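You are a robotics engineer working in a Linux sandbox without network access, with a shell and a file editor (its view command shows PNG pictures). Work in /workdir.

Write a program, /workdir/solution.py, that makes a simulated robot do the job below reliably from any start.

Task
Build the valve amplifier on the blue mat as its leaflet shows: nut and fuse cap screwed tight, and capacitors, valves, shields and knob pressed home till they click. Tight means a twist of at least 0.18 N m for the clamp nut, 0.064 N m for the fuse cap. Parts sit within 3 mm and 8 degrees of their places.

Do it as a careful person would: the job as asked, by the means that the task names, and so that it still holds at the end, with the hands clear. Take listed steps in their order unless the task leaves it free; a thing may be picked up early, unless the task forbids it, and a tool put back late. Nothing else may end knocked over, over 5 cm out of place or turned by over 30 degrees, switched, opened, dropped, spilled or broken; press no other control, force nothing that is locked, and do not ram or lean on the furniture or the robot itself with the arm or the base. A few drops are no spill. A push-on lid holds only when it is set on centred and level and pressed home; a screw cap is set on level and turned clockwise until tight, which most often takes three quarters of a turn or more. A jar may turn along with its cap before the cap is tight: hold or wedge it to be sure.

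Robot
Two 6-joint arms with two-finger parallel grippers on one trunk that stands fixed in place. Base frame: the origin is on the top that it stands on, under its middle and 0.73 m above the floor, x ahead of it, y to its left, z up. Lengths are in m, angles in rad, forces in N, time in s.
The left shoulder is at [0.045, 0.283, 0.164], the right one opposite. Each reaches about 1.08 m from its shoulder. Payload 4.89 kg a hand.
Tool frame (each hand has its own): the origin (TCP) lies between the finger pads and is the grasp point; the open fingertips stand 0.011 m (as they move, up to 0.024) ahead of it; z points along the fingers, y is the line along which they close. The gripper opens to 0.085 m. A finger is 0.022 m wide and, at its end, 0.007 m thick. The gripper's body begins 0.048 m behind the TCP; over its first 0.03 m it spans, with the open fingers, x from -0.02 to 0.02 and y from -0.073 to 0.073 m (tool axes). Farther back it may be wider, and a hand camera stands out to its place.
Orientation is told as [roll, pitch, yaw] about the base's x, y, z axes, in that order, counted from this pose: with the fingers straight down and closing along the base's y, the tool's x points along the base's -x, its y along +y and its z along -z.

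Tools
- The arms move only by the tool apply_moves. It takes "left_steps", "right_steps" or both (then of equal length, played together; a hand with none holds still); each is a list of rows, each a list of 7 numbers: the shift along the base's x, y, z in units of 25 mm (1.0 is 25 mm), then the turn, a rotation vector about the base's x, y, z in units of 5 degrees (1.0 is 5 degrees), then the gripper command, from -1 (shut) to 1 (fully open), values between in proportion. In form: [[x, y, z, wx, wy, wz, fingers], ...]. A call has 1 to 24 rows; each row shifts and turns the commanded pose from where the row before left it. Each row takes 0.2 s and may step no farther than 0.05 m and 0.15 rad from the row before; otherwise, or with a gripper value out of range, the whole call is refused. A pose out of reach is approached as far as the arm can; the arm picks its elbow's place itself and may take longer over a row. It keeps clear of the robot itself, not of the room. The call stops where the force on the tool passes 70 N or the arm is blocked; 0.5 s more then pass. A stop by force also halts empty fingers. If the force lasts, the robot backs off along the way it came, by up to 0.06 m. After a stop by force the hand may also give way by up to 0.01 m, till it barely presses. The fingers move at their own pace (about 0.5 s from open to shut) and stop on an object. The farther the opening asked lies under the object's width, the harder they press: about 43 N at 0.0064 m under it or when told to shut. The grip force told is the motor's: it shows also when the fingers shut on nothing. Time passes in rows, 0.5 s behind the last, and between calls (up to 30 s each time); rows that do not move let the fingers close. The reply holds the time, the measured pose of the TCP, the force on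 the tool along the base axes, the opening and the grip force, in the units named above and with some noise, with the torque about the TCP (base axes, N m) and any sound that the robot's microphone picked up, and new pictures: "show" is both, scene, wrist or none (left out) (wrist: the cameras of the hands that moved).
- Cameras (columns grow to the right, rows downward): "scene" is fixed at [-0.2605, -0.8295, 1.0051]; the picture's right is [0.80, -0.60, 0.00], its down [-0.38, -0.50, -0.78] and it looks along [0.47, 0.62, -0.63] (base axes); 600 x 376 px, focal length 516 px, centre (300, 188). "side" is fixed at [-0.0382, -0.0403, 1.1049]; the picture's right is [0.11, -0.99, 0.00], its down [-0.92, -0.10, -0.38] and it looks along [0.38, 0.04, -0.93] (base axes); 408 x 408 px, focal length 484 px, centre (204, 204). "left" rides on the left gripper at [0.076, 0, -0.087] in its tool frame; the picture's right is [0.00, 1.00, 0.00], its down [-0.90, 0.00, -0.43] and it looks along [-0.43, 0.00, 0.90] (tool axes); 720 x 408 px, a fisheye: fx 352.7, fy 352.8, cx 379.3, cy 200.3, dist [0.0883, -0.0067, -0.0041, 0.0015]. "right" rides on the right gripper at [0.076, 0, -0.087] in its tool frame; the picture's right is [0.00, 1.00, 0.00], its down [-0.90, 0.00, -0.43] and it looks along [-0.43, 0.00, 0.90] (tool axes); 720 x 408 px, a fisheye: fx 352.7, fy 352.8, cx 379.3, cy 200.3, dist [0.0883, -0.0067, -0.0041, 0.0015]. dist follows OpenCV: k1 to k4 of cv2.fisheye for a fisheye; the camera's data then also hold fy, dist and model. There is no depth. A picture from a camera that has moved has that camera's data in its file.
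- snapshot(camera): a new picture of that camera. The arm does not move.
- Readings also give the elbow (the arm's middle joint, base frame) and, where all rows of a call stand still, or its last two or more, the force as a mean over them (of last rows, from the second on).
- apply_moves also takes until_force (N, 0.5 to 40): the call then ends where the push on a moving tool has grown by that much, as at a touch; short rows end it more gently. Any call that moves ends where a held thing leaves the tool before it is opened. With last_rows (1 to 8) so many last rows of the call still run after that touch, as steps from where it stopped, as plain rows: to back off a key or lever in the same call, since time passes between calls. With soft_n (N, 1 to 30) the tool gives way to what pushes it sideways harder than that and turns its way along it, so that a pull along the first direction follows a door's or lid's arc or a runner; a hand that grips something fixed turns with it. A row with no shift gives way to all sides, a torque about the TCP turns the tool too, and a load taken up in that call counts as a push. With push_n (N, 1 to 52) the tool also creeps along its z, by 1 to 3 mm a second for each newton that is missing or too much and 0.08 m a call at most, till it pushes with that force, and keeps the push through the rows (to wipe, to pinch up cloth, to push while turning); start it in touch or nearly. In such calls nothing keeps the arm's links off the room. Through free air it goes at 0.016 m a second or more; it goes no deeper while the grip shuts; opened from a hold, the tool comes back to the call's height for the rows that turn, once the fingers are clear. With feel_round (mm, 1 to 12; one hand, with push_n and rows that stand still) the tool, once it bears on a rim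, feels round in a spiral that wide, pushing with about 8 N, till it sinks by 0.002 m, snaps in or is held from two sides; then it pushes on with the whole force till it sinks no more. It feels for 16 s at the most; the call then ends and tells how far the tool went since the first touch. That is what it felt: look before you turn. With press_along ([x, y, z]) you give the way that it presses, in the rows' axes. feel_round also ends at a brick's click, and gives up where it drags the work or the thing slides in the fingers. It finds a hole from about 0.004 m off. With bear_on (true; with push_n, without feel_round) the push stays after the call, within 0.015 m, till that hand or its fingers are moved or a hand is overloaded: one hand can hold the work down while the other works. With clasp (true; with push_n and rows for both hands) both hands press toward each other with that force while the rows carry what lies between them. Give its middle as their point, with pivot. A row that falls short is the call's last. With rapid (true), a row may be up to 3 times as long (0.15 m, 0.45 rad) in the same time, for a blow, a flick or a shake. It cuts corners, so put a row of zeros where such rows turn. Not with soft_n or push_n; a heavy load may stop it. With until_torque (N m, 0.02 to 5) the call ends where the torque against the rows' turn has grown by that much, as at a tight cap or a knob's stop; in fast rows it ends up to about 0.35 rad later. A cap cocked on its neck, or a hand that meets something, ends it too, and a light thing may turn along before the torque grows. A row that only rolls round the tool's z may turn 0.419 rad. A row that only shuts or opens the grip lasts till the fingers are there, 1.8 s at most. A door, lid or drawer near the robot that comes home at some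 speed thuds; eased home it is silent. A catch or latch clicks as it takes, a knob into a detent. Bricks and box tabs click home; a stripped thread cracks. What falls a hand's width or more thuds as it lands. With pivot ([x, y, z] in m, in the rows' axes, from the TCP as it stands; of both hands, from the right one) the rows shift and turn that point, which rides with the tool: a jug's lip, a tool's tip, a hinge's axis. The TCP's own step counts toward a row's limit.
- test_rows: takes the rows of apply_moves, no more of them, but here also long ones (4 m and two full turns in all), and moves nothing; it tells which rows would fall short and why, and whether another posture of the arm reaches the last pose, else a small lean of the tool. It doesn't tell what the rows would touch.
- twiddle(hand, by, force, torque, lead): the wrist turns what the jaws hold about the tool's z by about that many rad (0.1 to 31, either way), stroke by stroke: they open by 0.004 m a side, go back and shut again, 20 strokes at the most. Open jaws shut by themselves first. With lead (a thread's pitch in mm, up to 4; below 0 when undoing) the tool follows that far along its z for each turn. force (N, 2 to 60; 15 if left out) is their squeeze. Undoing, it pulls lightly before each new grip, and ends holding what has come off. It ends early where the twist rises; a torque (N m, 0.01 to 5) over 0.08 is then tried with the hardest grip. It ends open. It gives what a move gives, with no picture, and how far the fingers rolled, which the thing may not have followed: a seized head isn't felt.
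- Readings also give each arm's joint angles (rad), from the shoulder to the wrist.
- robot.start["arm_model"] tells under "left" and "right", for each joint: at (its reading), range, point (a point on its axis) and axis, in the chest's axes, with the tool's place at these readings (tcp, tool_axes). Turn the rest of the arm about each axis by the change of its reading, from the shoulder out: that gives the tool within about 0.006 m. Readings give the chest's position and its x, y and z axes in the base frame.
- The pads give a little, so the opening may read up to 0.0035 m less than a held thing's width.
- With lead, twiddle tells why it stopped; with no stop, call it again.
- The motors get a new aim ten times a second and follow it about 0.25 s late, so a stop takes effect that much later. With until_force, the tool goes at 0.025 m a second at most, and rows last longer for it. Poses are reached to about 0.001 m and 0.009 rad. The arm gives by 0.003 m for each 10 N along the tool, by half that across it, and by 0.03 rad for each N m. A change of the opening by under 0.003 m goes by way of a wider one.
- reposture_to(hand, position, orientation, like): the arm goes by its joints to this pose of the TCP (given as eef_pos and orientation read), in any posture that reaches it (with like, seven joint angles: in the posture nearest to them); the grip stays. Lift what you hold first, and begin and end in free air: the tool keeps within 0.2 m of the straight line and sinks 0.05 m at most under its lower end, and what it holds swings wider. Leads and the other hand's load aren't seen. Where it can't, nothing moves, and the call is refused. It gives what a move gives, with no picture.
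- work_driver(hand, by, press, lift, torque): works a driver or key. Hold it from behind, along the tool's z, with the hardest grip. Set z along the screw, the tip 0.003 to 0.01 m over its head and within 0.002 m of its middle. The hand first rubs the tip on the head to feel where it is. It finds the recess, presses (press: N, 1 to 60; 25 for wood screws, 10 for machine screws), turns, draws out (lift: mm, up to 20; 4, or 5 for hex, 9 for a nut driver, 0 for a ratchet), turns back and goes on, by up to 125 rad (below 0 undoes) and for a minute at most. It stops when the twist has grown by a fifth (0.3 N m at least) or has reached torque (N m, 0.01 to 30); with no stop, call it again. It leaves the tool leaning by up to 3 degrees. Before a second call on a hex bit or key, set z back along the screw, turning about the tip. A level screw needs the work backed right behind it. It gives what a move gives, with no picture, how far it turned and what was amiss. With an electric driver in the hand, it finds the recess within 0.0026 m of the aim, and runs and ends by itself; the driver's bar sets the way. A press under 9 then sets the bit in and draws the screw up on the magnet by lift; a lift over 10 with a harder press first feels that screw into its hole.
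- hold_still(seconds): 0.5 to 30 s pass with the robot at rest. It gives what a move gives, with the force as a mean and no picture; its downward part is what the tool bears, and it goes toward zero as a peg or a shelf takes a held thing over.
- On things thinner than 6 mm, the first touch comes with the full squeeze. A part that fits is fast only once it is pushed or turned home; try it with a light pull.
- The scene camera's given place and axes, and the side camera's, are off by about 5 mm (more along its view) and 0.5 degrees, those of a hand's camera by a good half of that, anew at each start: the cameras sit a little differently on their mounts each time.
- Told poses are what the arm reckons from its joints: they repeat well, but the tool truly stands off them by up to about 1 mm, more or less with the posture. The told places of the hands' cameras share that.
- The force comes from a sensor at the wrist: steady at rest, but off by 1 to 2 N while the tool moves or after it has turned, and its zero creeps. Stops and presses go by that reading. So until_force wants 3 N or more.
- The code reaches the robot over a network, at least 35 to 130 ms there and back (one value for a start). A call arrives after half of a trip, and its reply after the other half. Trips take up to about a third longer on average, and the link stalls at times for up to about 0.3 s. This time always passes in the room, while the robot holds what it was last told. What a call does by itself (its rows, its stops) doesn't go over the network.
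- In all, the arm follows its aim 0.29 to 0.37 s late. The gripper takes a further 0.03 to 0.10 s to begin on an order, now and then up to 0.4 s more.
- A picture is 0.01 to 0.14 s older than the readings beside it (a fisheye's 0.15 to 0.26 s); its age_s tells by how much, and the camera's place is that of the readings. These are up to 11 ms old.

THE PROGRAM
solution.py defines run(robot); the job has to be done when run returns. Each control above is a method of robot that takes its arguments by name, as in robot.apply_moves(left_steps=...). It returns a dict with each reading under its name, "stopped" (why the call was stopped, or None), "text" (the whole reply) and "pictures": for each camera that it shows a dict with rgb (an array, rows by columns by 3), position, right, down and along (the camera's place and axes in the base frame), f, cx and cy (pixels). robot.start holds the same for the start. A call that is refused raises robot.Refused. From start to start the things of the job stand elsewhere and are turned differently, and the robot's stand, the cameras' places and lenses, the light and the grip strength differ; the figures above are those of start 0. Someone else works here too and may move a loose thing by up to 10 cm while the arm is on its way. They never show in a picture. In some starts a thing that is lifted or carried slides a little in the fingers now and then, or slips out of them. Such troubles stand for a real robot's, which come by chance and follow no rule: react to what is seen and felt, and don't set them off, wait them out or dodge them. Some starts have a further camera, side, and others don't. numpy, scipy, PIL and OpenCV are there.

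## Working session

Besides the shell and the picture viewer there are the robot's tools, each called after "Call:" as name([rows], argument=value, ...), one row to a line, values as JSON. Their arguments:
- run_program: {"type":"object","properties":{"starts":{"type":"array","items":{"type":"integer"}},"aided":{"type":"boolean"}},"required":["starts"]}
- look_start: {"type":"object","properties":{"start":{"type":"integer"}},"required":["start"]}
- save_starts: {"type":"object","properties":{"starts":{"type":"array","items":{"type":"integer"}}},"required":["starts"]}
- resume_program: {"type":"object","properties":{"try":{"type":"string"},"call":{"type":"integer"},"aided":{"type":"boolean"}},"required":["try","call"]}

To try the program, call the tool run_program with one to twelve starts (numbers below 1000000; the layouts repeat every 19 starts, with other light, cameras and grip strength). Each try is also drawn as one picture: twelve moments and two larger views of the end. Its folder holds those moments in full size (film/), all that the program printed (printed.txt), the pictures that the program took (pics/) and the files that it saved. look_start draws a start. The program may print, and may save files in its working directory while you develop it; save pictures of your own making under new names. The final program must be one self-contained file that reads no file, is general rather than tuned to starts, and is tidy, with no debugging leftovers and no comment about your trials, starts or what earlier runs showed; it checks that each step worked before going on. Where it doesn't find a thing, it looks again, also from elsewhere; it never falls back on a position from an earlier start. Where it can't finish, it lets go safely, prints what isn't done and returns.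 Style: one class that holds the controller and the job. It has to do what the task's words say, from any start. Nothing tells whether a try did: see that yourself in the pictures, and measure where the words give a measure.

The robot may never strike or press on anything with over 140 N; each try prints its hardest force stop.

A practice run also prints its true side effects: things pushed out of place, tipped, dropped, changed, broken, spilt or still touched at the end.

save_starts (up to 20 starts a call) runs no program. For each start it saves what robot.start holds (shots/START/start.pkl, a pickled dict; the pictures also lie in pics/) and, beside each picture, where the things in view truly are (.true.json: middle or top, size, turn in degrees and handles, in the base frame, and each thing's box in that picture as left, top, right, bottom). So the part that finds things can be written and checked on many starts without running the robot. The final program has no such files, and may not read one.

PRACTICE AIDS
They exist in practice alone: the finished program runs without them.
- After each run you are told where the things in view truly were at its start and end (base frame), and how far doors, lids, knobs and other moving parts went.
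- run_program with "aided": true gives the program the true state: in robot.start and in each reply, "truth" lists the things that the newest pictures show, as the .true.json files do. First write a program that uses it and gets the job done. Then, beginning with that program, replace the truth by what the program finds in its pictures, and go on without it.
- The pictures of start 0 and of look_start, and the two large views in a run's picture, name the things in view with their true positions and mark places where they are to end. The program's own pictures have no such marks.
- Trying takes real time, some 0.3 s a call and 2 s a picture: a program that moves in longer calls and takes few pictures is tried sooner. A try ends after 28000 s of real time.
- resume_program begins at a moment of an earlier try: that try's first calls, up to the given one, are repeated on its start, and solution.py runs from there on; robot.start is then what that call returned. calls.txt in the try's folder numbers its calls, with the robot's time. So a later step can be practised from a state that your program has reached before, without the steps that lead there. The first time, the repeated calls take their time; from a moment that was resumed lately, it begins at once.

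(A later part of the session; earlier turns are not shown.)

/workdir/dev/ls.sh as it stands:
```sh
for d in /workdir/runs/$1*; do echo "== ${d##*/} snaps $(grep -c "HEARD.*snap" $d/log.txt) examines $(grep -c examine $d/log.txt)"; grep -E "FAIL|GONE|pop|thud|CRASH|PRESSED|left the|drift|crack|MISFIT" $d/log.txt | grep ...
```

Call:
run_program(starts=[190,193,195,199,202,204,206,208])

```text
start 190: the program ran to its end; ended at 1114 s after 454 calls; force stops 0; side effects: none; picture: runs/038_start190/film.png
truly, at the start (base frame, m): amplifier chassis middle [0.291, 0.045, 0.046], turned -90.0 degrees; ring transformer middle [0.32, 0.387, 0.014], turned 177.0 degrees; clamp dish middle [0.454, 0.249, 0.007], turned 122.0 degrees; cartridge fuse middle [0.431, -0.065, 0.022], turned -90.0 degrees; clamp nut middle [0.32, 0.238, 0.012], turned 121.0 degrees; fuse cap middle [0.087, -0.037, 0.013], turned -77.0 degrees; can capacitor middle [0.154, -0.004, 0.021], turned -8.0 degrees; can capacitor middle [0.406, -0.249, 0.023], turned 170.0 degrees; small valve middle [0.449, -0.129, 0.028], turned 9.0 degrees; small valve middle [0.492, -0.025, 0.028], turned -3.0 degrees; valve shield middle [0.171, 0.172, 0.022], turned 45.0 degrees; valve shield middle [0.074, -0.094, 0.022], turned 178.0 degrees; large valve middle [0.39, -0.064, 0.039], turned -109.0 degrees; large valve middle [0.374, 0.25, 0.039], turned -2.0 degrees; volume knob middle [0.38, -0.174, 0.011], turned -56.0 degrees; amplifier leaflet middle [0.63, 0.045, 0.133], turned -90.0 degrees
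truly, at the end (base frame, m): amplifier chassis middle [0.29, 0.045, 0.046], turned -90.0 degrees; ring transformer middle [0.32, 0.034, 0.061], turned 106.0 degrees; clamp dish middle [0.32, 0.033, 0.079], turned 45.0 degrees; clamp nut middle [0.32, 0.033, 0.088], turned -3.0 degrees; fuse cap middle [0.325, -0.055, 0.07], turned -45.0 degrees; can capacitor middle [0.328, 0.155, 0.068], turned 167.0 degrees; can capacitor middle [0.328, 0.107, 0.068], turned 160.0 degrees; small valve middle [0.257, 0.095, 0.073], turned 16.0 degrees; small valve middle [0.257, -0.005, 0.073], turned -48.0 degrees; valve shield middle [0.257, 0.095, 0.069], turned 50.0 degrees; valve shield middle [0.257, -0.005, 0.069], turned 133.0 degrees; large valve middle [0.257, 0.151, 0.084], turned -158.0 degrees; large valve middle [0.257, -0.061, 0.084], turned -46.0 degrees; volume knob middle [0.25, 0.045, 0.059], turned -65.0 degrees
The amplifier is built.
cpu 88

start 193: the program ran to its end; ended at 1379 s after 568 calls; force stops 0; side effects: none; picture: runs/038_start193/film.png
truly, at the start (base frame, m): amplifier chassis middle [0.225, 0.035, 0.045], turned 172.0 degrees; ring transformer middle [0.297, 0.27, 0.014], turned 35.0 degrees; clamp dish middle [0.211, 0.224, 0.006], turned 175.0 degrees; cartridge fuse middle [0.431, -0.165, 0.022], turned -90.0 degrees; clamp nut middle [0.14, 0.185, 0.01], turned 122.0 degrees; fuse cap middle [0.376, -0.212, 0.015], turned -137.0 degrees; can capacitor middle [0.236, -0.096, 0.023], turned 78.0 degrees; can capacitor middle [0.413, -0.35, 0.023], turned 115.0 degrees; small valve middle [0.397, 0.156, 0.028], turned 46.0 degrees; small valve middle [0.291, 0.154, 0.028], turned 9.0 degrees; valve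 shield middle [0.351, -0.28, 0.024], turned 46.0 degrees; valve shield middle [0.18, -0.376, 0.022], turned -75.0 degrees; large valve middle [0.347, -0.118, 0.039], turned 143.0 degrees; large valve middle [0.257, -0.184, 0.039], turned 167.0 degrees; volume knob middle [0.289, -0.103, 0.011], turned 171.0 degrees; amplifier leaflet middle [0.63, -0.036, 0.133], turned -87.0 degrees
truly, at the end (base frame, m): amplifier chassis middle [0.221, 0.032, 0.045], turned 172.0 degrees; ring transformer middle [0.205, 0.004, 0.06], turned 7.0 degrees; clamp dish middle [0.205, 0.005, 0.078], turned 132.0 degrees; clamp nut middle [0.205, 0.004, 0.087], turned 78.0 degrees; fuse cap middle [0.117, 0.011, 0.068], turned -19.0 degrees; can capacitor middle [0.325, -0.02, 0.068], turned 71.0 degrees; can capacitor middle [0.278, -0.014, 0.068], turned 140.0 degrees; small valve middle [0.176, 0.072, 0.071], turned 63.0 degrees; small valve middle [0.275, 0.058, 0.072], turned 5.0 degrees; valve shield middle [0.275, 0.058, 0.069], turned 91.0 degrees; valve shield middle [0.176, 0.072, 0.068], turned 127.0 degrees; large valve middle [0.33, 0.051, 0.084], turned 147.0 degrees; large valve middle [0.12, 0.079, 0.082], turned 166.0 degrees; volume knob middle [0.227, 0.072, 0.058], turned 150.0 degrees
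The amplifier is built.
cpu 111

start 195: the program ran to its end; ended at 1284 s after 536 calls; force stops 0; side effects: none; picture: runs/038_start195/film.png
truly, at the start (base frame, m): amplifier chassis middle [0.241, 0.145, 0.046], turned -90.0 degrees; ring transformer middle [0.098, 0.157, 0.014], turned -55.0 degrees; clamp dish middle [0.346, 0.348, 0.007], turned -97.0 degrees; cartridge fuse middle [0.381, 0.035, 0.022], turned -90.0 degrees; clamp nut middle [0.197, 0.387, 0.012], turned -114.0 degrees; fuse cap middle [0.418, -0.022, 0.015], turned -72.0 degrees; can capacitor middle [0.309, -0.147, 0.023], turned 18.0 degrees; can capacitor middle [-0.027, 0.08, 0.021], turned -137.0 degrees; small valve middle [0.346, 0.252, 0.028], turned 50.0 degrees; small valve middle [0.219, 0.338, 0.028], turned -126.0 degrees; valve shield middle [0.085, 0.004, 0.022], turned 161.0 degrees; valve shield middle [0.22, -0.079, 0.024], turned -7.0 degrees; large valve middle [0.279, 0.377, 0.039], turned -132.0 degrees; large valve middle [0.298, 0.472, 0.037], turned -57.0 degrees; volume knob middle [0.429, 0.27, 0.011], turned -106.0 degrees; amplifier leaflet middle [0.576, 0.124, 0.133], turned -92.0 degrees
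truly, at the end (base frame, m): amplifier chassis middle [0.24, 0.145, 0.046], turned -90.0 degrees; ring transformer middle [0.27, 0.133, 0.061], turned -78.0 degrees; clamp dish middle [0.269, 0.133, 0.079], turned -157.0 degrees; cartridge fuse middle [0.275, 0.044, 0.063], turned -96.0 degrees; clamp nut middle [0.27, 0.133, 0.088], turned 147.0 degrees; fuse cap middle [0.275, 0.045, 0.07], turned -94.0 degrees; can capacitor middle [0.278, 0.207, 0.068], turned 114.0 degrees; can capacitor middle [0.278, 0.255, 0.068], turned -73.0 degrees; small valve middle [0.207, 0.095, 0.073], turned 93.0 degrees; small valve middle [0.207, 0.195, 0.073], turned -97.0 degrees; valve shield middle [0.207, 0.195, 0.069], turned 178.0 degrees; valve shield middle [0.207, 0.095, 0.069], turned 17.0 degrees; large valve middle [0.207, 0.251, 0.084], turned -68.0 degrees; large valve middle [0.207, 0.039, 0.084], turned -129.0 degrees; volume knob middle [0.2, 0.145, 0.059], turned -171.0 degrees
The amplifier is built.
cpu 137

start 199: the program ran to its end; ended at 1502 s after 646 calls; force stops 0; side effects: none; picture: runs/038_start199/film.png
truly, at the start (base frame, m): amplifier chassis middle [0.241, -0.005, 0.046], turned -90.0 degrees; ring transformer middle [0.094, 0.258, 0.014], turned 137.0 degrees; clamp dish middle [0.283, 0.21, 0.007], turned -54.0 degrees; cartridge fuse middle [0.381, -0.115, 0.022], turned -90.0 degrees; clamp nut middle [0.337, 0.111, 0.012], turned 107.0 degrees; fuse cap middle [0.469, -0.303, 0.015], turned 132.0 degrees; can capacitor middle [0.274, -0.193, 0.023], turned -40.0 degrees; can capacitor middle [0.086, -0.007, 0.021], turned -18.0 degrees; small valve middle [0.163, -0.207, 0.028], turned -112.0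 degrees; small valve middle [0.212, -0.318, 0.012], turned 178.0 degrees; valve shield middle [0.16, -0.292, 0.023], turned 159.0 degrees; valve shield middle [0.139, -0.019, 0.023], turned 88.0 degrees; large valve middle [0.374, -0.172, 0.039], turned 178.0 degrees; large valve middle [0.363, 0.308, 0.037], turned -43.0 degrees; volume knob middle [0.429, -0.23, 0.011], turned 74.0 degrees; amplifier leaflet middle [0.584, 0.023, 0.133], turned -88.0 degrees
truly, at the end (base frame, m): amplifier chassis middle [0.241, -0.005, 0.046], turned -90.0 degrees; ring transformer middle [0.271, -0.017, 0.061], turned 93.0 degrees; clamp dish middle [0.271, -0.017, 0.079], turned -74.0 degrees; cartridge fuse middle [0.276, -0.105, 0.063], turned -159.0 degrees; clamp nut middle [0.271, -0.017, 0.088], turned 114.0 degrees; fuse cap middle [0.276, -0.105, 0.07], turned 173.0 degrees; can capacitor middle [0.279, 0.105, 0.068], turned -33.0 degrees; can capacitor middle [0.279, 0.057, 0.068], turned 31.0 degrees; small valve middle [0.208, 0.045, 0.073], turned -122.0 degrees; small valve middle [0.208, -0.055, 0.073], turned -144.0 degrees; valve shield middle [0.208, 0.045, 0.069], turned 178.0 degrees; valve shield middle [0.208, -0.055, 0.069], turned 25.0 degrees; large valve middle [0.208, 0.101, 0.084], turned -174.0 degrees; large valve middle [0.208, -0.111, 0.084], turned -97.0 degrees; volume knob middle [0.201, -0.005, 0.059], turned 58.0 degrees
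The amplifier is built.
cpu 180

start 202: the program ran to its end; ended at 1237 s after 507 calls; force stops 0; side effects: none; picture: runs/038_start202/film.png
truly, at the start (base frame, m): amplifier chassis middle [0.291, -0.055, 0.046], turned -90.0 degrees; ring transformer middle [0.279, 0.156, 0.016], turned 179.0 degrees; clamp dish middle [0.088, -0.046, 0.005], turned 95.0 degrees; cartridge fuse middle [0.431, -0.165, 0.022], turned -90.0 degrees; clamp nut middle [0.415, 0.136, 0.012], turned -44.0 degrees; fuse cap middle [0.48, -0.109, 0.015], turned 35.0 degrees; can capacitor middle [0.149, 0.032, 0.021], turned 167.0 degrees; can capacitor middle [0.323, -0.269, 0.023], turned -1.0 degrees; small valve middle [0.477, 0.133, 0.028], turned -35.0 degrees; small valve middle [0.396, 0.004, 0.028], turned 1.0 degrees; valve shield middle [0.099, -0.126, 0.022], turned -108.0 degrees; valve shield middle [0.371, -0.238, 0.024], turned -15.0 degrees; large valve middle [0.49, 0.082, 0.039], turned -153.0 degrees; large valve middle [0.348, 0.135, 0.039], turned 103.0 degrees; volume knob middle [0.476, 0.013, 0.011], turned -146.0 degrees; amplifier leaflet middle [0.631, -0.083, 0.133], turned -88.0 degrees
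truly, at the end (base frame, m): amplifier chassis middle [0.291, -0.055, 0.046], turned -90.0 degrees; ring transformer middle [0.321, -0.068, 0.061], turned 98.0 degrees; clamp dish middle [0.321, -0.067, 0.079], turned 138.0 degrees; clamp nut middle [0.321, -0.067, 0.088], turned -12.0 degrees; fuse cap middle [0.326, -0.155, 0.07], turned 31.0 degrees; can capacitor middle [0.329, 0.007, 0.068], turned 154.0 degrees; can capacitor middle [0.329, 0.055, 0.068], turned -33.0 degrees; small valve middle [0.258, -0.105, 0.073], turned -74.0 degrees; small valve middle [0.258, -0.005, 0.073], turned 54.0 degrees; valve shield middle [0.258, -0.005, 0.069], turned -109.0 degrees; valve shield middle [0.258, -0.105, 0.069], turned 43.0 degrees; large valve middle [0.258, -0.161, 0.084], turned -138.0 degrees; large valve middle [0.258, 0.051, 0.084], turned 101.0 degrees; volume knob middle [0.251, -0.055, 0.059], turned -42.0 degrees
The amplifier is built.
cpu 117

start 204: the program ran to its end; ended at 1258 s after 538 calls; force stops 0; side effects: none; picture: runs/038_start204/film.png
truly, at the start (base frame, m): amplifier chassis middle [0.291, 0.145, 0.046], turned -90.0 degrees; ring transformer middle [0.269, 0.339, 0.016], turned 6.0 degrees; clamp dish middle [0.122, 0.138, 0.005], turned 160.0 degrees; cartridge fuse middle [0.431, 0.035, 0.022], turned -90.0 degrees; clamp nut middle [0.465, 0.266, 0.012], turned -35.0 degrees; fuse cap middle [0.36, -0.028, 0.015], turned -72.0 degrees; can capacitor middle [0.481, -0.092, 0.023], turned 123.0 degrees; can capacitor middle [0.476, -0.019, 0.023], turned -74.0 degrees; small valve middle [0.482, 0.356, 0.028], turned -92.0 degrees; small valve middle [0.208, -0.101, 0.028], turned 152.0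 degrees; valve shield middle [0.376, -0.076, 0.024], turned 154.0 degrees; valve shield middle [0.274, -0.07, 0.024], turned 179.0 degrees; large valve middle [0.304, 0.463, 0.037], turned -39.0 degrees; large valve middle [0.371, 0.323, 0.039], turned 100.0 degrees; volume knob middle [0.106, -0.015, 0.009], turned 138.0 degrees; key switch middle [0.471, -0.19, 0.011], turned -90.0 degrees
truly, at the end (base frame, m): amplifier chassis middle [0.29, 0.145, 0.046], turned -90.0 degrees; ring transformer middle [0.32, 0.133, 0.061], turned 17.0 degrees; clamp dish middle [0.32, 0.133, 0.079], turned -170.0 degrees; cartridge fuse middle [0.325, 0.045, 0.063], turned -163.0 degrees; clamp nut middle [0.32, 0.133, 0.088], turned -120.0 degrees; fuse cap middle [0.325, 0.045, 0.07], turned -55.0 degrees; can capacitor middle [0.328, 0.207, 0.068], turned -119.0 degrees; can capacitor middle [0.328, 0.255, 0.068], turned -86.0 degrees; small valve middle [0.257, 0.095, 0.073], turned -164.0 degrees; small valve middle [0.257, 0.195, 0.073], turned -139.0 degrees; valve shield middle [0.257, 0.195, 0.069], turned -177.0 degrees; valve shield middle [0.257, 0.095, 0.069], turned -173.0 degrees; large valve middle [0.257, 0.039, 0.084], turned -133.0 degrees; large valve middle [0.257, 0.251, 0.084], turned 32.0 degrees; volume knob middle [0.25, 0.145, 0.059], turned 124.0 degrees
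The amplifier is built.
cpu 130

start 206: the program ran to its end; ended at 1026 s after 427 calls; force stops 0; side effects: none; picture: runs/038_start206/film.png
truly, at the start (base frame, m): amplifier chassis middle [0.287, 0.05, 0.046], turned -89.0 degrees; ring transformer middle [0.14, -0.008, 0.014], turned -132.0 degrees; clamp dish middle [0.472, 0.3, 0.007], turned -5.0 degrees; cartridge fuse middle [0.431, -0.065, 0.022], turned -90.0 degrees; clamp nut middle [0.289, 0.28, 0.012], turned -169.0 degrees; fuse cap middle [0.397, -0.17, 0.015], turned -150.0 degrees; can capacitor middle [0.046, -0.179, 0.021], turned -177.0 degrees; can capacitor middle [0.336, -0.24, 0.023], turned -149.0 degrees; small valve middle [0.472, 0.224, 0.028], turned -113.0 degrees; small valve middle [0.143, 0.222, 0.026], turned -90.0 degrees; valve shield middle [0.116, 0.082, 0.022], turned -160.0 degrees; valve shield middle [0.302, -0.15, 0.024], turned 83.0 degrees; large valve middle [0.387, 0.242, 0.039], turned -46.0 degrees; large valve middle [0.392, 0.009, 0.039], turned -98.0 degrees; volume knob middle [0.498, 0.154, 0.011], turned 90.0 degrees; amplifier leaflet middle [0.63, 0.045, 0.133], turned -90.0 degrees
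truly, at the end (base frame, m): amplifier chassis middle [0.287, 0.05, 0.046], turned -90.0 degrees; ring transformer middle [0.318, 0.038, 0.061], turned 133.0 degrees; clamp dish middle [0.317, 0.038, 0.079], turned -3.0 degrees; clamp nut middle [0.317, 0.038, 0.088], turned 110.0 degrees; fuse cap middle [0.323, -0.05, 0.07], turned -154.0 degrees; can capacitor middle [0.324, 0.16, 0.068], turned -151.0 degrees; can capacitor middle [0.325, 0.112, 0.068], turned -115.0 degrees; small valve middle [0.255, -0.001, 0.073], turned -81.0 degrees; small valve middle [0.254, 0.099, 0.073], turned -129.0 degrees; valve shield middle [0.254, 0.099, 0.069], turned 166.0 degrees; valve shield middle [0.255, -0.001, 0.069], turned 102.0 degrees; large valve middle [0.255, -0.057, 0.084], turned -50.0 degrees; large valve middle [0.253, 0.155, 0.084], turned -60.0 degrees; volume knob middle [0.247, 0.049, 0.059], turned -157.0 degrees
The amplifier is built.
cpu 82

start 208: the program ran to its end; ended at 1461 s after 588 calls; force stops 0; side effects: none; picture: runs/038_start208/film.png
truly, at the start (base frame, m): amplifier chassis middle [0.291, 0.045, 0.046], turned -90.0 degrees; ring transformer middle [0.113, 0.046, 0.014], turned -21.0 degrees; clamp dish middle [0.359, 0.311, 0.007], turned 73.0 degrees; cartridge fuse middle [0.431, -0.065, 0.022], turned -90.0 degrees; clamp nut middle [0.49, 0.243, 0.012], turned 49.0 degrees; fuse cap middle [0.486, -0.208, 0.015], turned -105.0 degrees; can capacitor middle [0.328, -0.241, 0.023], turned -135.0 degrees; can capacitor middle [0.065, -0.165, 0.021], turned 91.0 degrees; small valve middle [0.37, 0.397, 0.026], turned 147.0 degrees; small valve middle [0.424, 0.273, 0.028], turned -68.0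 degrees; valve shield middle [0.07, -0.076, 0.022], turned 50.0 degrees; valve shield middle [0.344, -0.138, 0.024], turned -153.0 degrees; large valve middle [0.417, -0.152, 0.039], turned 65.0 degrees; large valve middle [0.127, -0.048, 0.037], turned -16.0 degrees; volume knob middle [0.387, 0.037, 0.011], turned 79.0 degrees; amplifier leaflet middle [0.633, 0.007, 0.133], turned -90.0 degrees
truly, at the end (base frame, m): amplifier chassis middle [0.291, 0.045, 0.046], turned -90.0 degrees; ring transformer middle [0.321, 0.033, 0.061], turned 39.0 degrees; clamp dish middle [0.321, 0.033, 0.079], turned 14.0 degrees; clamp nut middle [0.321, 0.033, 0.088], turned -33.0 degrees; fuse cap middle [0.326, -0.055, 0.07], turned -86.0 degrees; can capacitor middle [0.329, 0.107, 0.068], turned -138.0 degrees; can capacitor middle [0.329, 0.155, 0.068], turned 123.0 degrees; small valve middle [0.258, -0.005, 0.073], turned 30.0 degrees; small valve middle [0.258, 0.095, 0.073], turned -82.0 degrees; valve shield middle [0.258, -0.005, 0.069], turned 158.0 degrees; valve shield middle [0.258, 0.095, 0.069], turned -128.0 degrees; large valve middle [0.258, 0.151, 0.084], turned 64.0 degrees; large valve middle [0.258, -0.061, 0.084], turned -6.0 degrees; volume knob middle [0.251, 0.045, 0.059], turned 18.0 degrees
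The amplifier is built.
cpu 236
```

```bash
cd /workdir; sh dev/ls.sh 038; grep -h STAYS runs/038*/log.txt | awk '{print $4,$5,$7,$9}' | sort | tr '\n' '|'; echo; grep -c NOTRAVEL runs/038*/log.txt | tr '\n' ' '; grep -c SURVEY runs/038*/log.txt | tr '\n' ' '
```

```text
== 038_start190 snaps 9 examines 0
== 038_start193 snaps 9 examines 0
96 198   PICKFAIL w60.0 g0
166 332     drift right [-3.3  2.7 -0.2  4.4  0.   0. ]
204 544   PICKFAIL w20.8 g0
449 1155   MISFIT ('shield', 50, -33, 0)
449 1155   MISFIT ('shield', 50, -33, 0)
== 038_start195 snaps 9 examines 0
69 144   locate v [19, 20] GONE 
70 147   PICKFAIL w70.4 g0
== 038_start199 snaps 9 examines 8
== 038_start202 snaps 9 examines 0
371 969   PICKFAIL w42.0 g0
== 038_start204 snaps 9 examines 0
70 146   locate v [19, 20] GONE 
71 148   PICKFAIL w70.1 g0
247 642   PICKFAIL w19.9 g0
== 038_start206 snaps 9 examines 0
== 038_start208 snaps 10 examines 1
292 859      -> the held thing left the tool  at [ 272.1 -171.5  153.4] F [-1.4  0.8 -0.3] w0.0 HEARD thud
292 859   setdown FAIL None
361 1016   PICKFAIL w38.7 g0
469 1238     push_n=14 feel_round=3 -> SANK  togo 1.0 off [-0.2 -0.7] F [ 2.3 -3.  -0.8] w27.5 HEARD pop, snap
479 1255   PRESSED ('small valve', -50, -33, 0) snap True
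dish s0.32 270; -25|dish s0.40 320; -63|dish s0.43 367; -48|dish s0.49 430; -1|dish s0.55 430; -99|dish s0.60 466; 9|dish s0.63 529; -43|dish s0.65 509; -49|fuse s0.15 12; 6|fuse s0.15 24; -6|fuse s0.16 22; -0|fuse s0.16 26; 0|fuse s0.19 17; 3|fuse s0.19 35; -6|fuse s0.20 32; -17|fuse s0.30 32; 0|transformer s0.34 343; -50|transformer s0.42 416; -62|transformer s0.44 434; -90|transformer s0.49 503; -85|transformer s0.50 513; -69|transformer s0.51 513; -104|transformer s0.57 591; -98|transformer s0.57 622; -169|
runs/038_start190/log.txt:0 runs/038_start193/log.txt:1 runs/038_start195/log.txt:4 runs/038_start199/log.txt:4 runs/038_start202/log.txt:0 runs/038_start204/log.txt:0 runs/038_start206/log.txt:1 runs/038_start208/log.txt:1 runs/038_start190/log.txt:1 runs/038_start193/log.txt:1 runs/038_start195/log.txt:2 runs/038_start199/log.txt:1 runs/038_start202/log.txt:2 runs/038_start204/log.txt:2 runs/038_start206/log.txt:1 runs/038_start208/log.txt:2 
```

View /workdir/runs/038_start193/film.png

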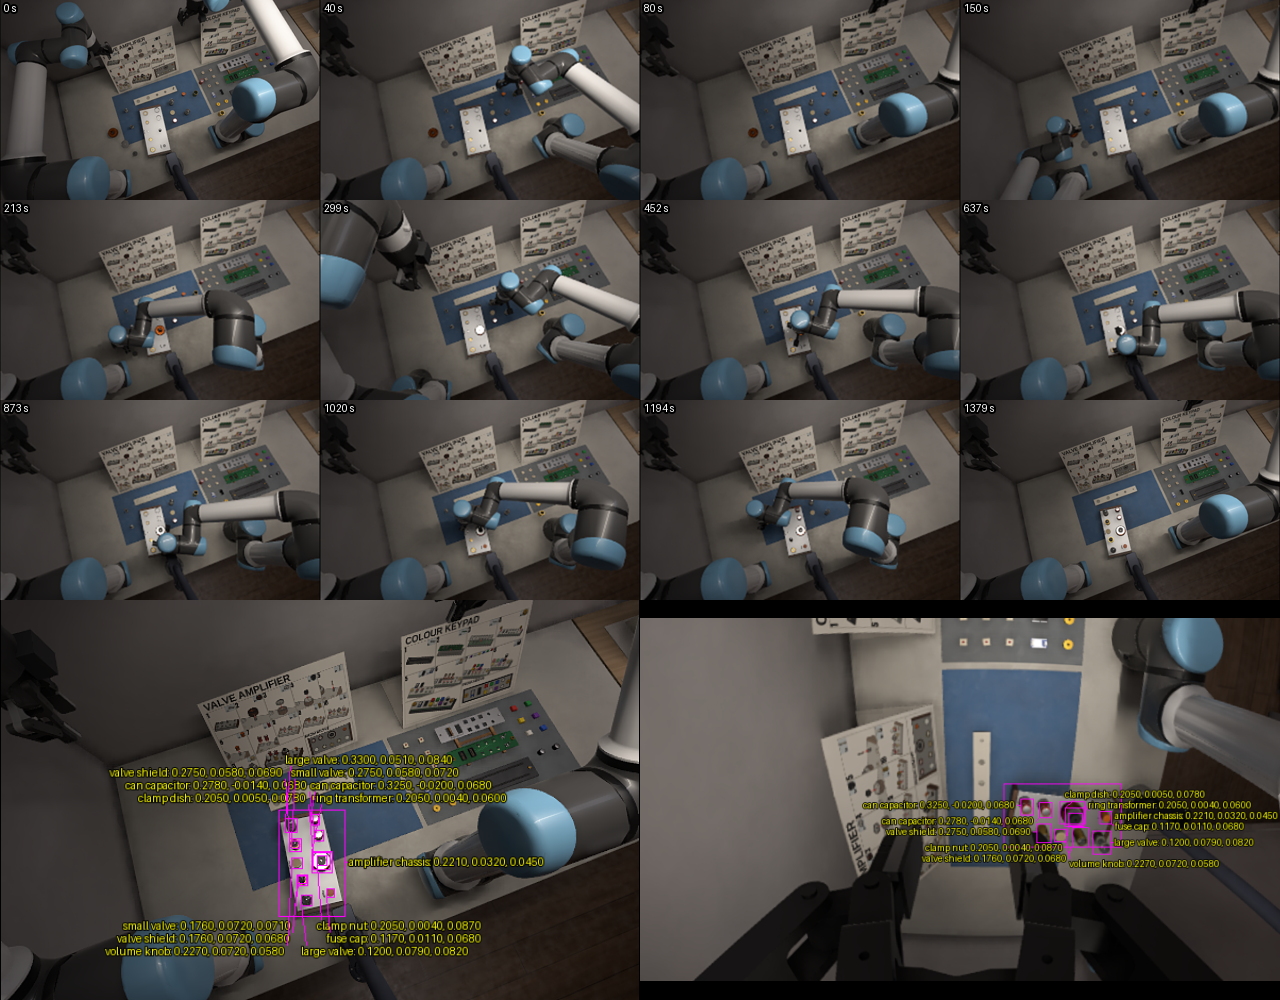

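```bash
cd /workdir; for s in 193 202 204 208; do echo "=== $s"; grep -B3 -A2 -E "PICKFAIL" runs/038_start$s/log.txt | cut -c1-190; done
```

```text
=== 193
86 174   INSTALLED ('transformer', 12, 30, 0)
86 174 PICK dish [211.2 225.2  -0.1] right direct (x0.0 z24.4 a0.0) risk 0.4
95 195   locate v [23, 24] moved [-0.  -0.8  0.9] 4deg s0.55 notruth 
96 198   PICKFAIL w60.0 g0
96 198 PICK dish [211.2 224.5   0.9] right DETOUR (x1.0 z24.3 a-10.0) risk 0.4
104 210   locate v [25, 26] moved [-0.2 -0.  -0. ] 0deg s0.65 notruth 
--
195 529   INSTALLED ('nut', 12, 30, 31)
195 529 PICK fuse [ 431.5 -165.8    6. ] right direct (x0.0 z46.3 a0.0) risk 0.8
203 542   locate v [34, 35] moved [-0.5 -1.  -1.2] 3deg s0.31 notruth 
204 544   PICKFAIL w20.8 g0
204 544 PICK fuse [ 430.9 -166.8    4.8] right direct (x0.0 z46.3 a0.0) risk 0.9
212 558   locate v [36, 37] moved [ 0.7  0.6 -1.1] 2deg s0.33 notruth 
=== 202
357 944   INSTALLED ('shield', -50, -33, 0)
357 944 PICK shield [ 371.6 -238.2    2.2] right direct (x0.0 z45.6 a0.0) risk 0.4
365 959   locate v [54, 55] moved [ 0.   0.7 -0.3] 0deg s0.77 notruth 
371 969   PICKFAIL w42.0 g0
418 1056 SURVEY True cpu 17 knob [476  13] 0 s0.85; shield [ 320 -276] 0 s0.81; large valve [349 134] 0 s0.68; large valve [491  82] 0 s0.62
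418 1056 PICK shield [ 320.1 -275.8    2.2] right direct (x0.0 z45.6 a0.0) risk 0.4
=== 204
61 98 SURVEY True cpu 46 fuse [431  35] 0 s0.40; shield [274 -70] 0 s0.81; shield [376 -76] 0 s0.77; fuse cap [360 -28] 0 s0.74; knob [105 -15] 0 s0.67; dish [121 137] 0 s0.66; nut [464 267]
61 98 PICK transformer [268.1 338.8   2.2] right direct (x0.0 z27.4 a0.0) risk 0.4
70 146   locate v [19, 20] GONE 
71 148   PICKFAIL w70.1 g0
118 230 SURVEY True cpu 33 fuse [430  35] 0 s0.40; shield [274 -70] 0 s0.90; dish [121 137] 0 s0.82; fuse cap [360 -28] 0 s0.82; shield [376 -76] 0 s0.82; knob [105 -15] 0 s0.76; nut [464 26
118 230 PICK transformer [343.6 371.3   2. ] left direct (x0.0 z27.4 a0.0) risk 0.4
--
238 628   INSTALLED ('nut', 12, 30, 31)
238 628 PICK fuse [430.4  34.5   6. ] left direct (x0.0 z46.3 a0.0) risk 0.8
246 640   locate v [48, 49] moved [-1.1  0.1 -0.1] 3deg s0.35 notruth 
247 642   PICKFAIL w19.9 g0
247 642 PICK fuse [429.3  34.6   5.9] left direct (x0.0 z46.3 a0.0) risk 0.9
255 657   locate v [50, 51] moved [ 0.3 -0.1  0.1] 0deg s0.39 notruth 
=== 208
348 986 PICK capacitor [ 295.2 -219.    16.1] right DETOUR (x8.1 z37.1 a-50.0) risk 1.9
357 1007   locate v [61, 62] moved [ 1.1 -0.7 -0.1] 1deg s0.32 notruth 
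359 1013     until_force=4 -> FORCE  at [ 296.2 -255.    35.2] F [-0.5 -0.2  1.5] w38.5 
361 1016   PICKFAIL w38.7 g0
361 1016 PICK capacitor [ 296.4 -219.7   16. ] right DETOUR (x-8.1 z37.1 a50.0) risk 2.2
370 1038   locate v [63, 64] moved [-0.2  0.6  0.5] 0deg s0.58 notruth 
```

```bash
cd /workdir; awk '$1>=420 && $1<=500' runs/038_start193/log.txt | cut -c1-170; echo; awk '$1>=275 && $1<=345' runs/038_start208/log.txt | cut -c1-200
```

```text
420 1094   picked w27.2 g35
424 1108     until_force=3 -> FORCE  at [ 167.4 -163.1   43.5] F [0.2 0.2 0.3] w27.2 
427 1112   setdown [ 170. -170.    0.] [0. 0. 1.]
427 1112 PICK shield [ 170. -170.    0.] left direct (x0.0 z45.6 a0.0) risk 0.5
435 1126   locate v [56, 57] moved [ 0.5 -0.3 -0. ] 0deg s0.75 notruth 
440 1135   picked w27.2 g35
444 1140   chassis v 58 True moved [0.5 0.7] s0.57 err [] hold notruth
448 1153     until_force=8 -> FORCE  togo -0.2 off [0.2 1. ] F [ 0.  -0.8  0. ] w27.2 
449 1155   MISFIT ('shield', -50, -33, 0)
449 1155   MISFIT ('shield', 50, -33, 0)
449 1155   MISFIT ('shield', 50, -33, 0)
453 1168     until_force=3 -> FORCE  at [330.4 169.8  48.9] F [ 0.2  0.7 -0.2] w27.2 
456 1171   setdown [330. 170.   2.] [0. 0. 1.]
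456 1171 PICK shield [330. 170.   2.] right direct (x0.0 z45.6 a0.0) risk 0.4
465 1189   locate v [59, 60] moved [ 0.1 -0.2 -0.4] 0deg s0.75 notruth 
470 1198   picked w27.5 g35
474 1202   chassis v 61 True moved [-0.5 -0.8] s0.66 err [] hold notruth
478 1215     until_force=8 -> FORCE  togo -0.3 off [-0.8 -0.4] F [ 1.3  0.2 -0.6] w27.5 HEARD snap
480 1218   INSTALLED ('shield', 50, -33, 0)
480 1218 PICK shield [ 351.9 -280.8    2.1] right direct (x0.0 z45.6 a0.0) risk 0.4
488 1230   locate v [62, 63] moved [-0.8 -0.1 -0.4] 0deg s0.79 notruth 
493 1239   picked w26.7 g34
496 1243   chassis v 64 True moved [-0.3 -0.2] s0.63 err [] hold notruth
500 1256     until_force=10 -> FORCE  togo -0.5 off [-0.4  1. ] F [ 1.7  4.6 -3.8] w26.7 HEARD snap

276 828     until_force=8 -> FORCE  togo 0.1 off [ 0.3 -0. ] F [ 1.   0.4 -0.5] w24.8 HEARD snap
278 831   INSTALLED ('capacitor', -110, 38, 0)
278 831 PICK capacitor [ 328.1 -241.7    1.5] right DETOUR (x0.0 z53.8 a0.0) risk 0.4
286 846   locate v [42, 43] moved [ 0.1 -2.4  0.3] 4deg s0.69 notruth 
291 855   picked w24.8 g21
292 859      -> the held thing left the tool  at [ 272.1 -171.5  153.4] F [-1.4  0.8 -0.3] w0.0 HEARD thud
292 859 NOTRAVEL right [0.27, -0.17, 0.15, -0.01, 0.01, 0.55] [0.27, -0.17, 0.15, 0.0, 0.0, 0.52]
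292 859   setdown FAIL None
```

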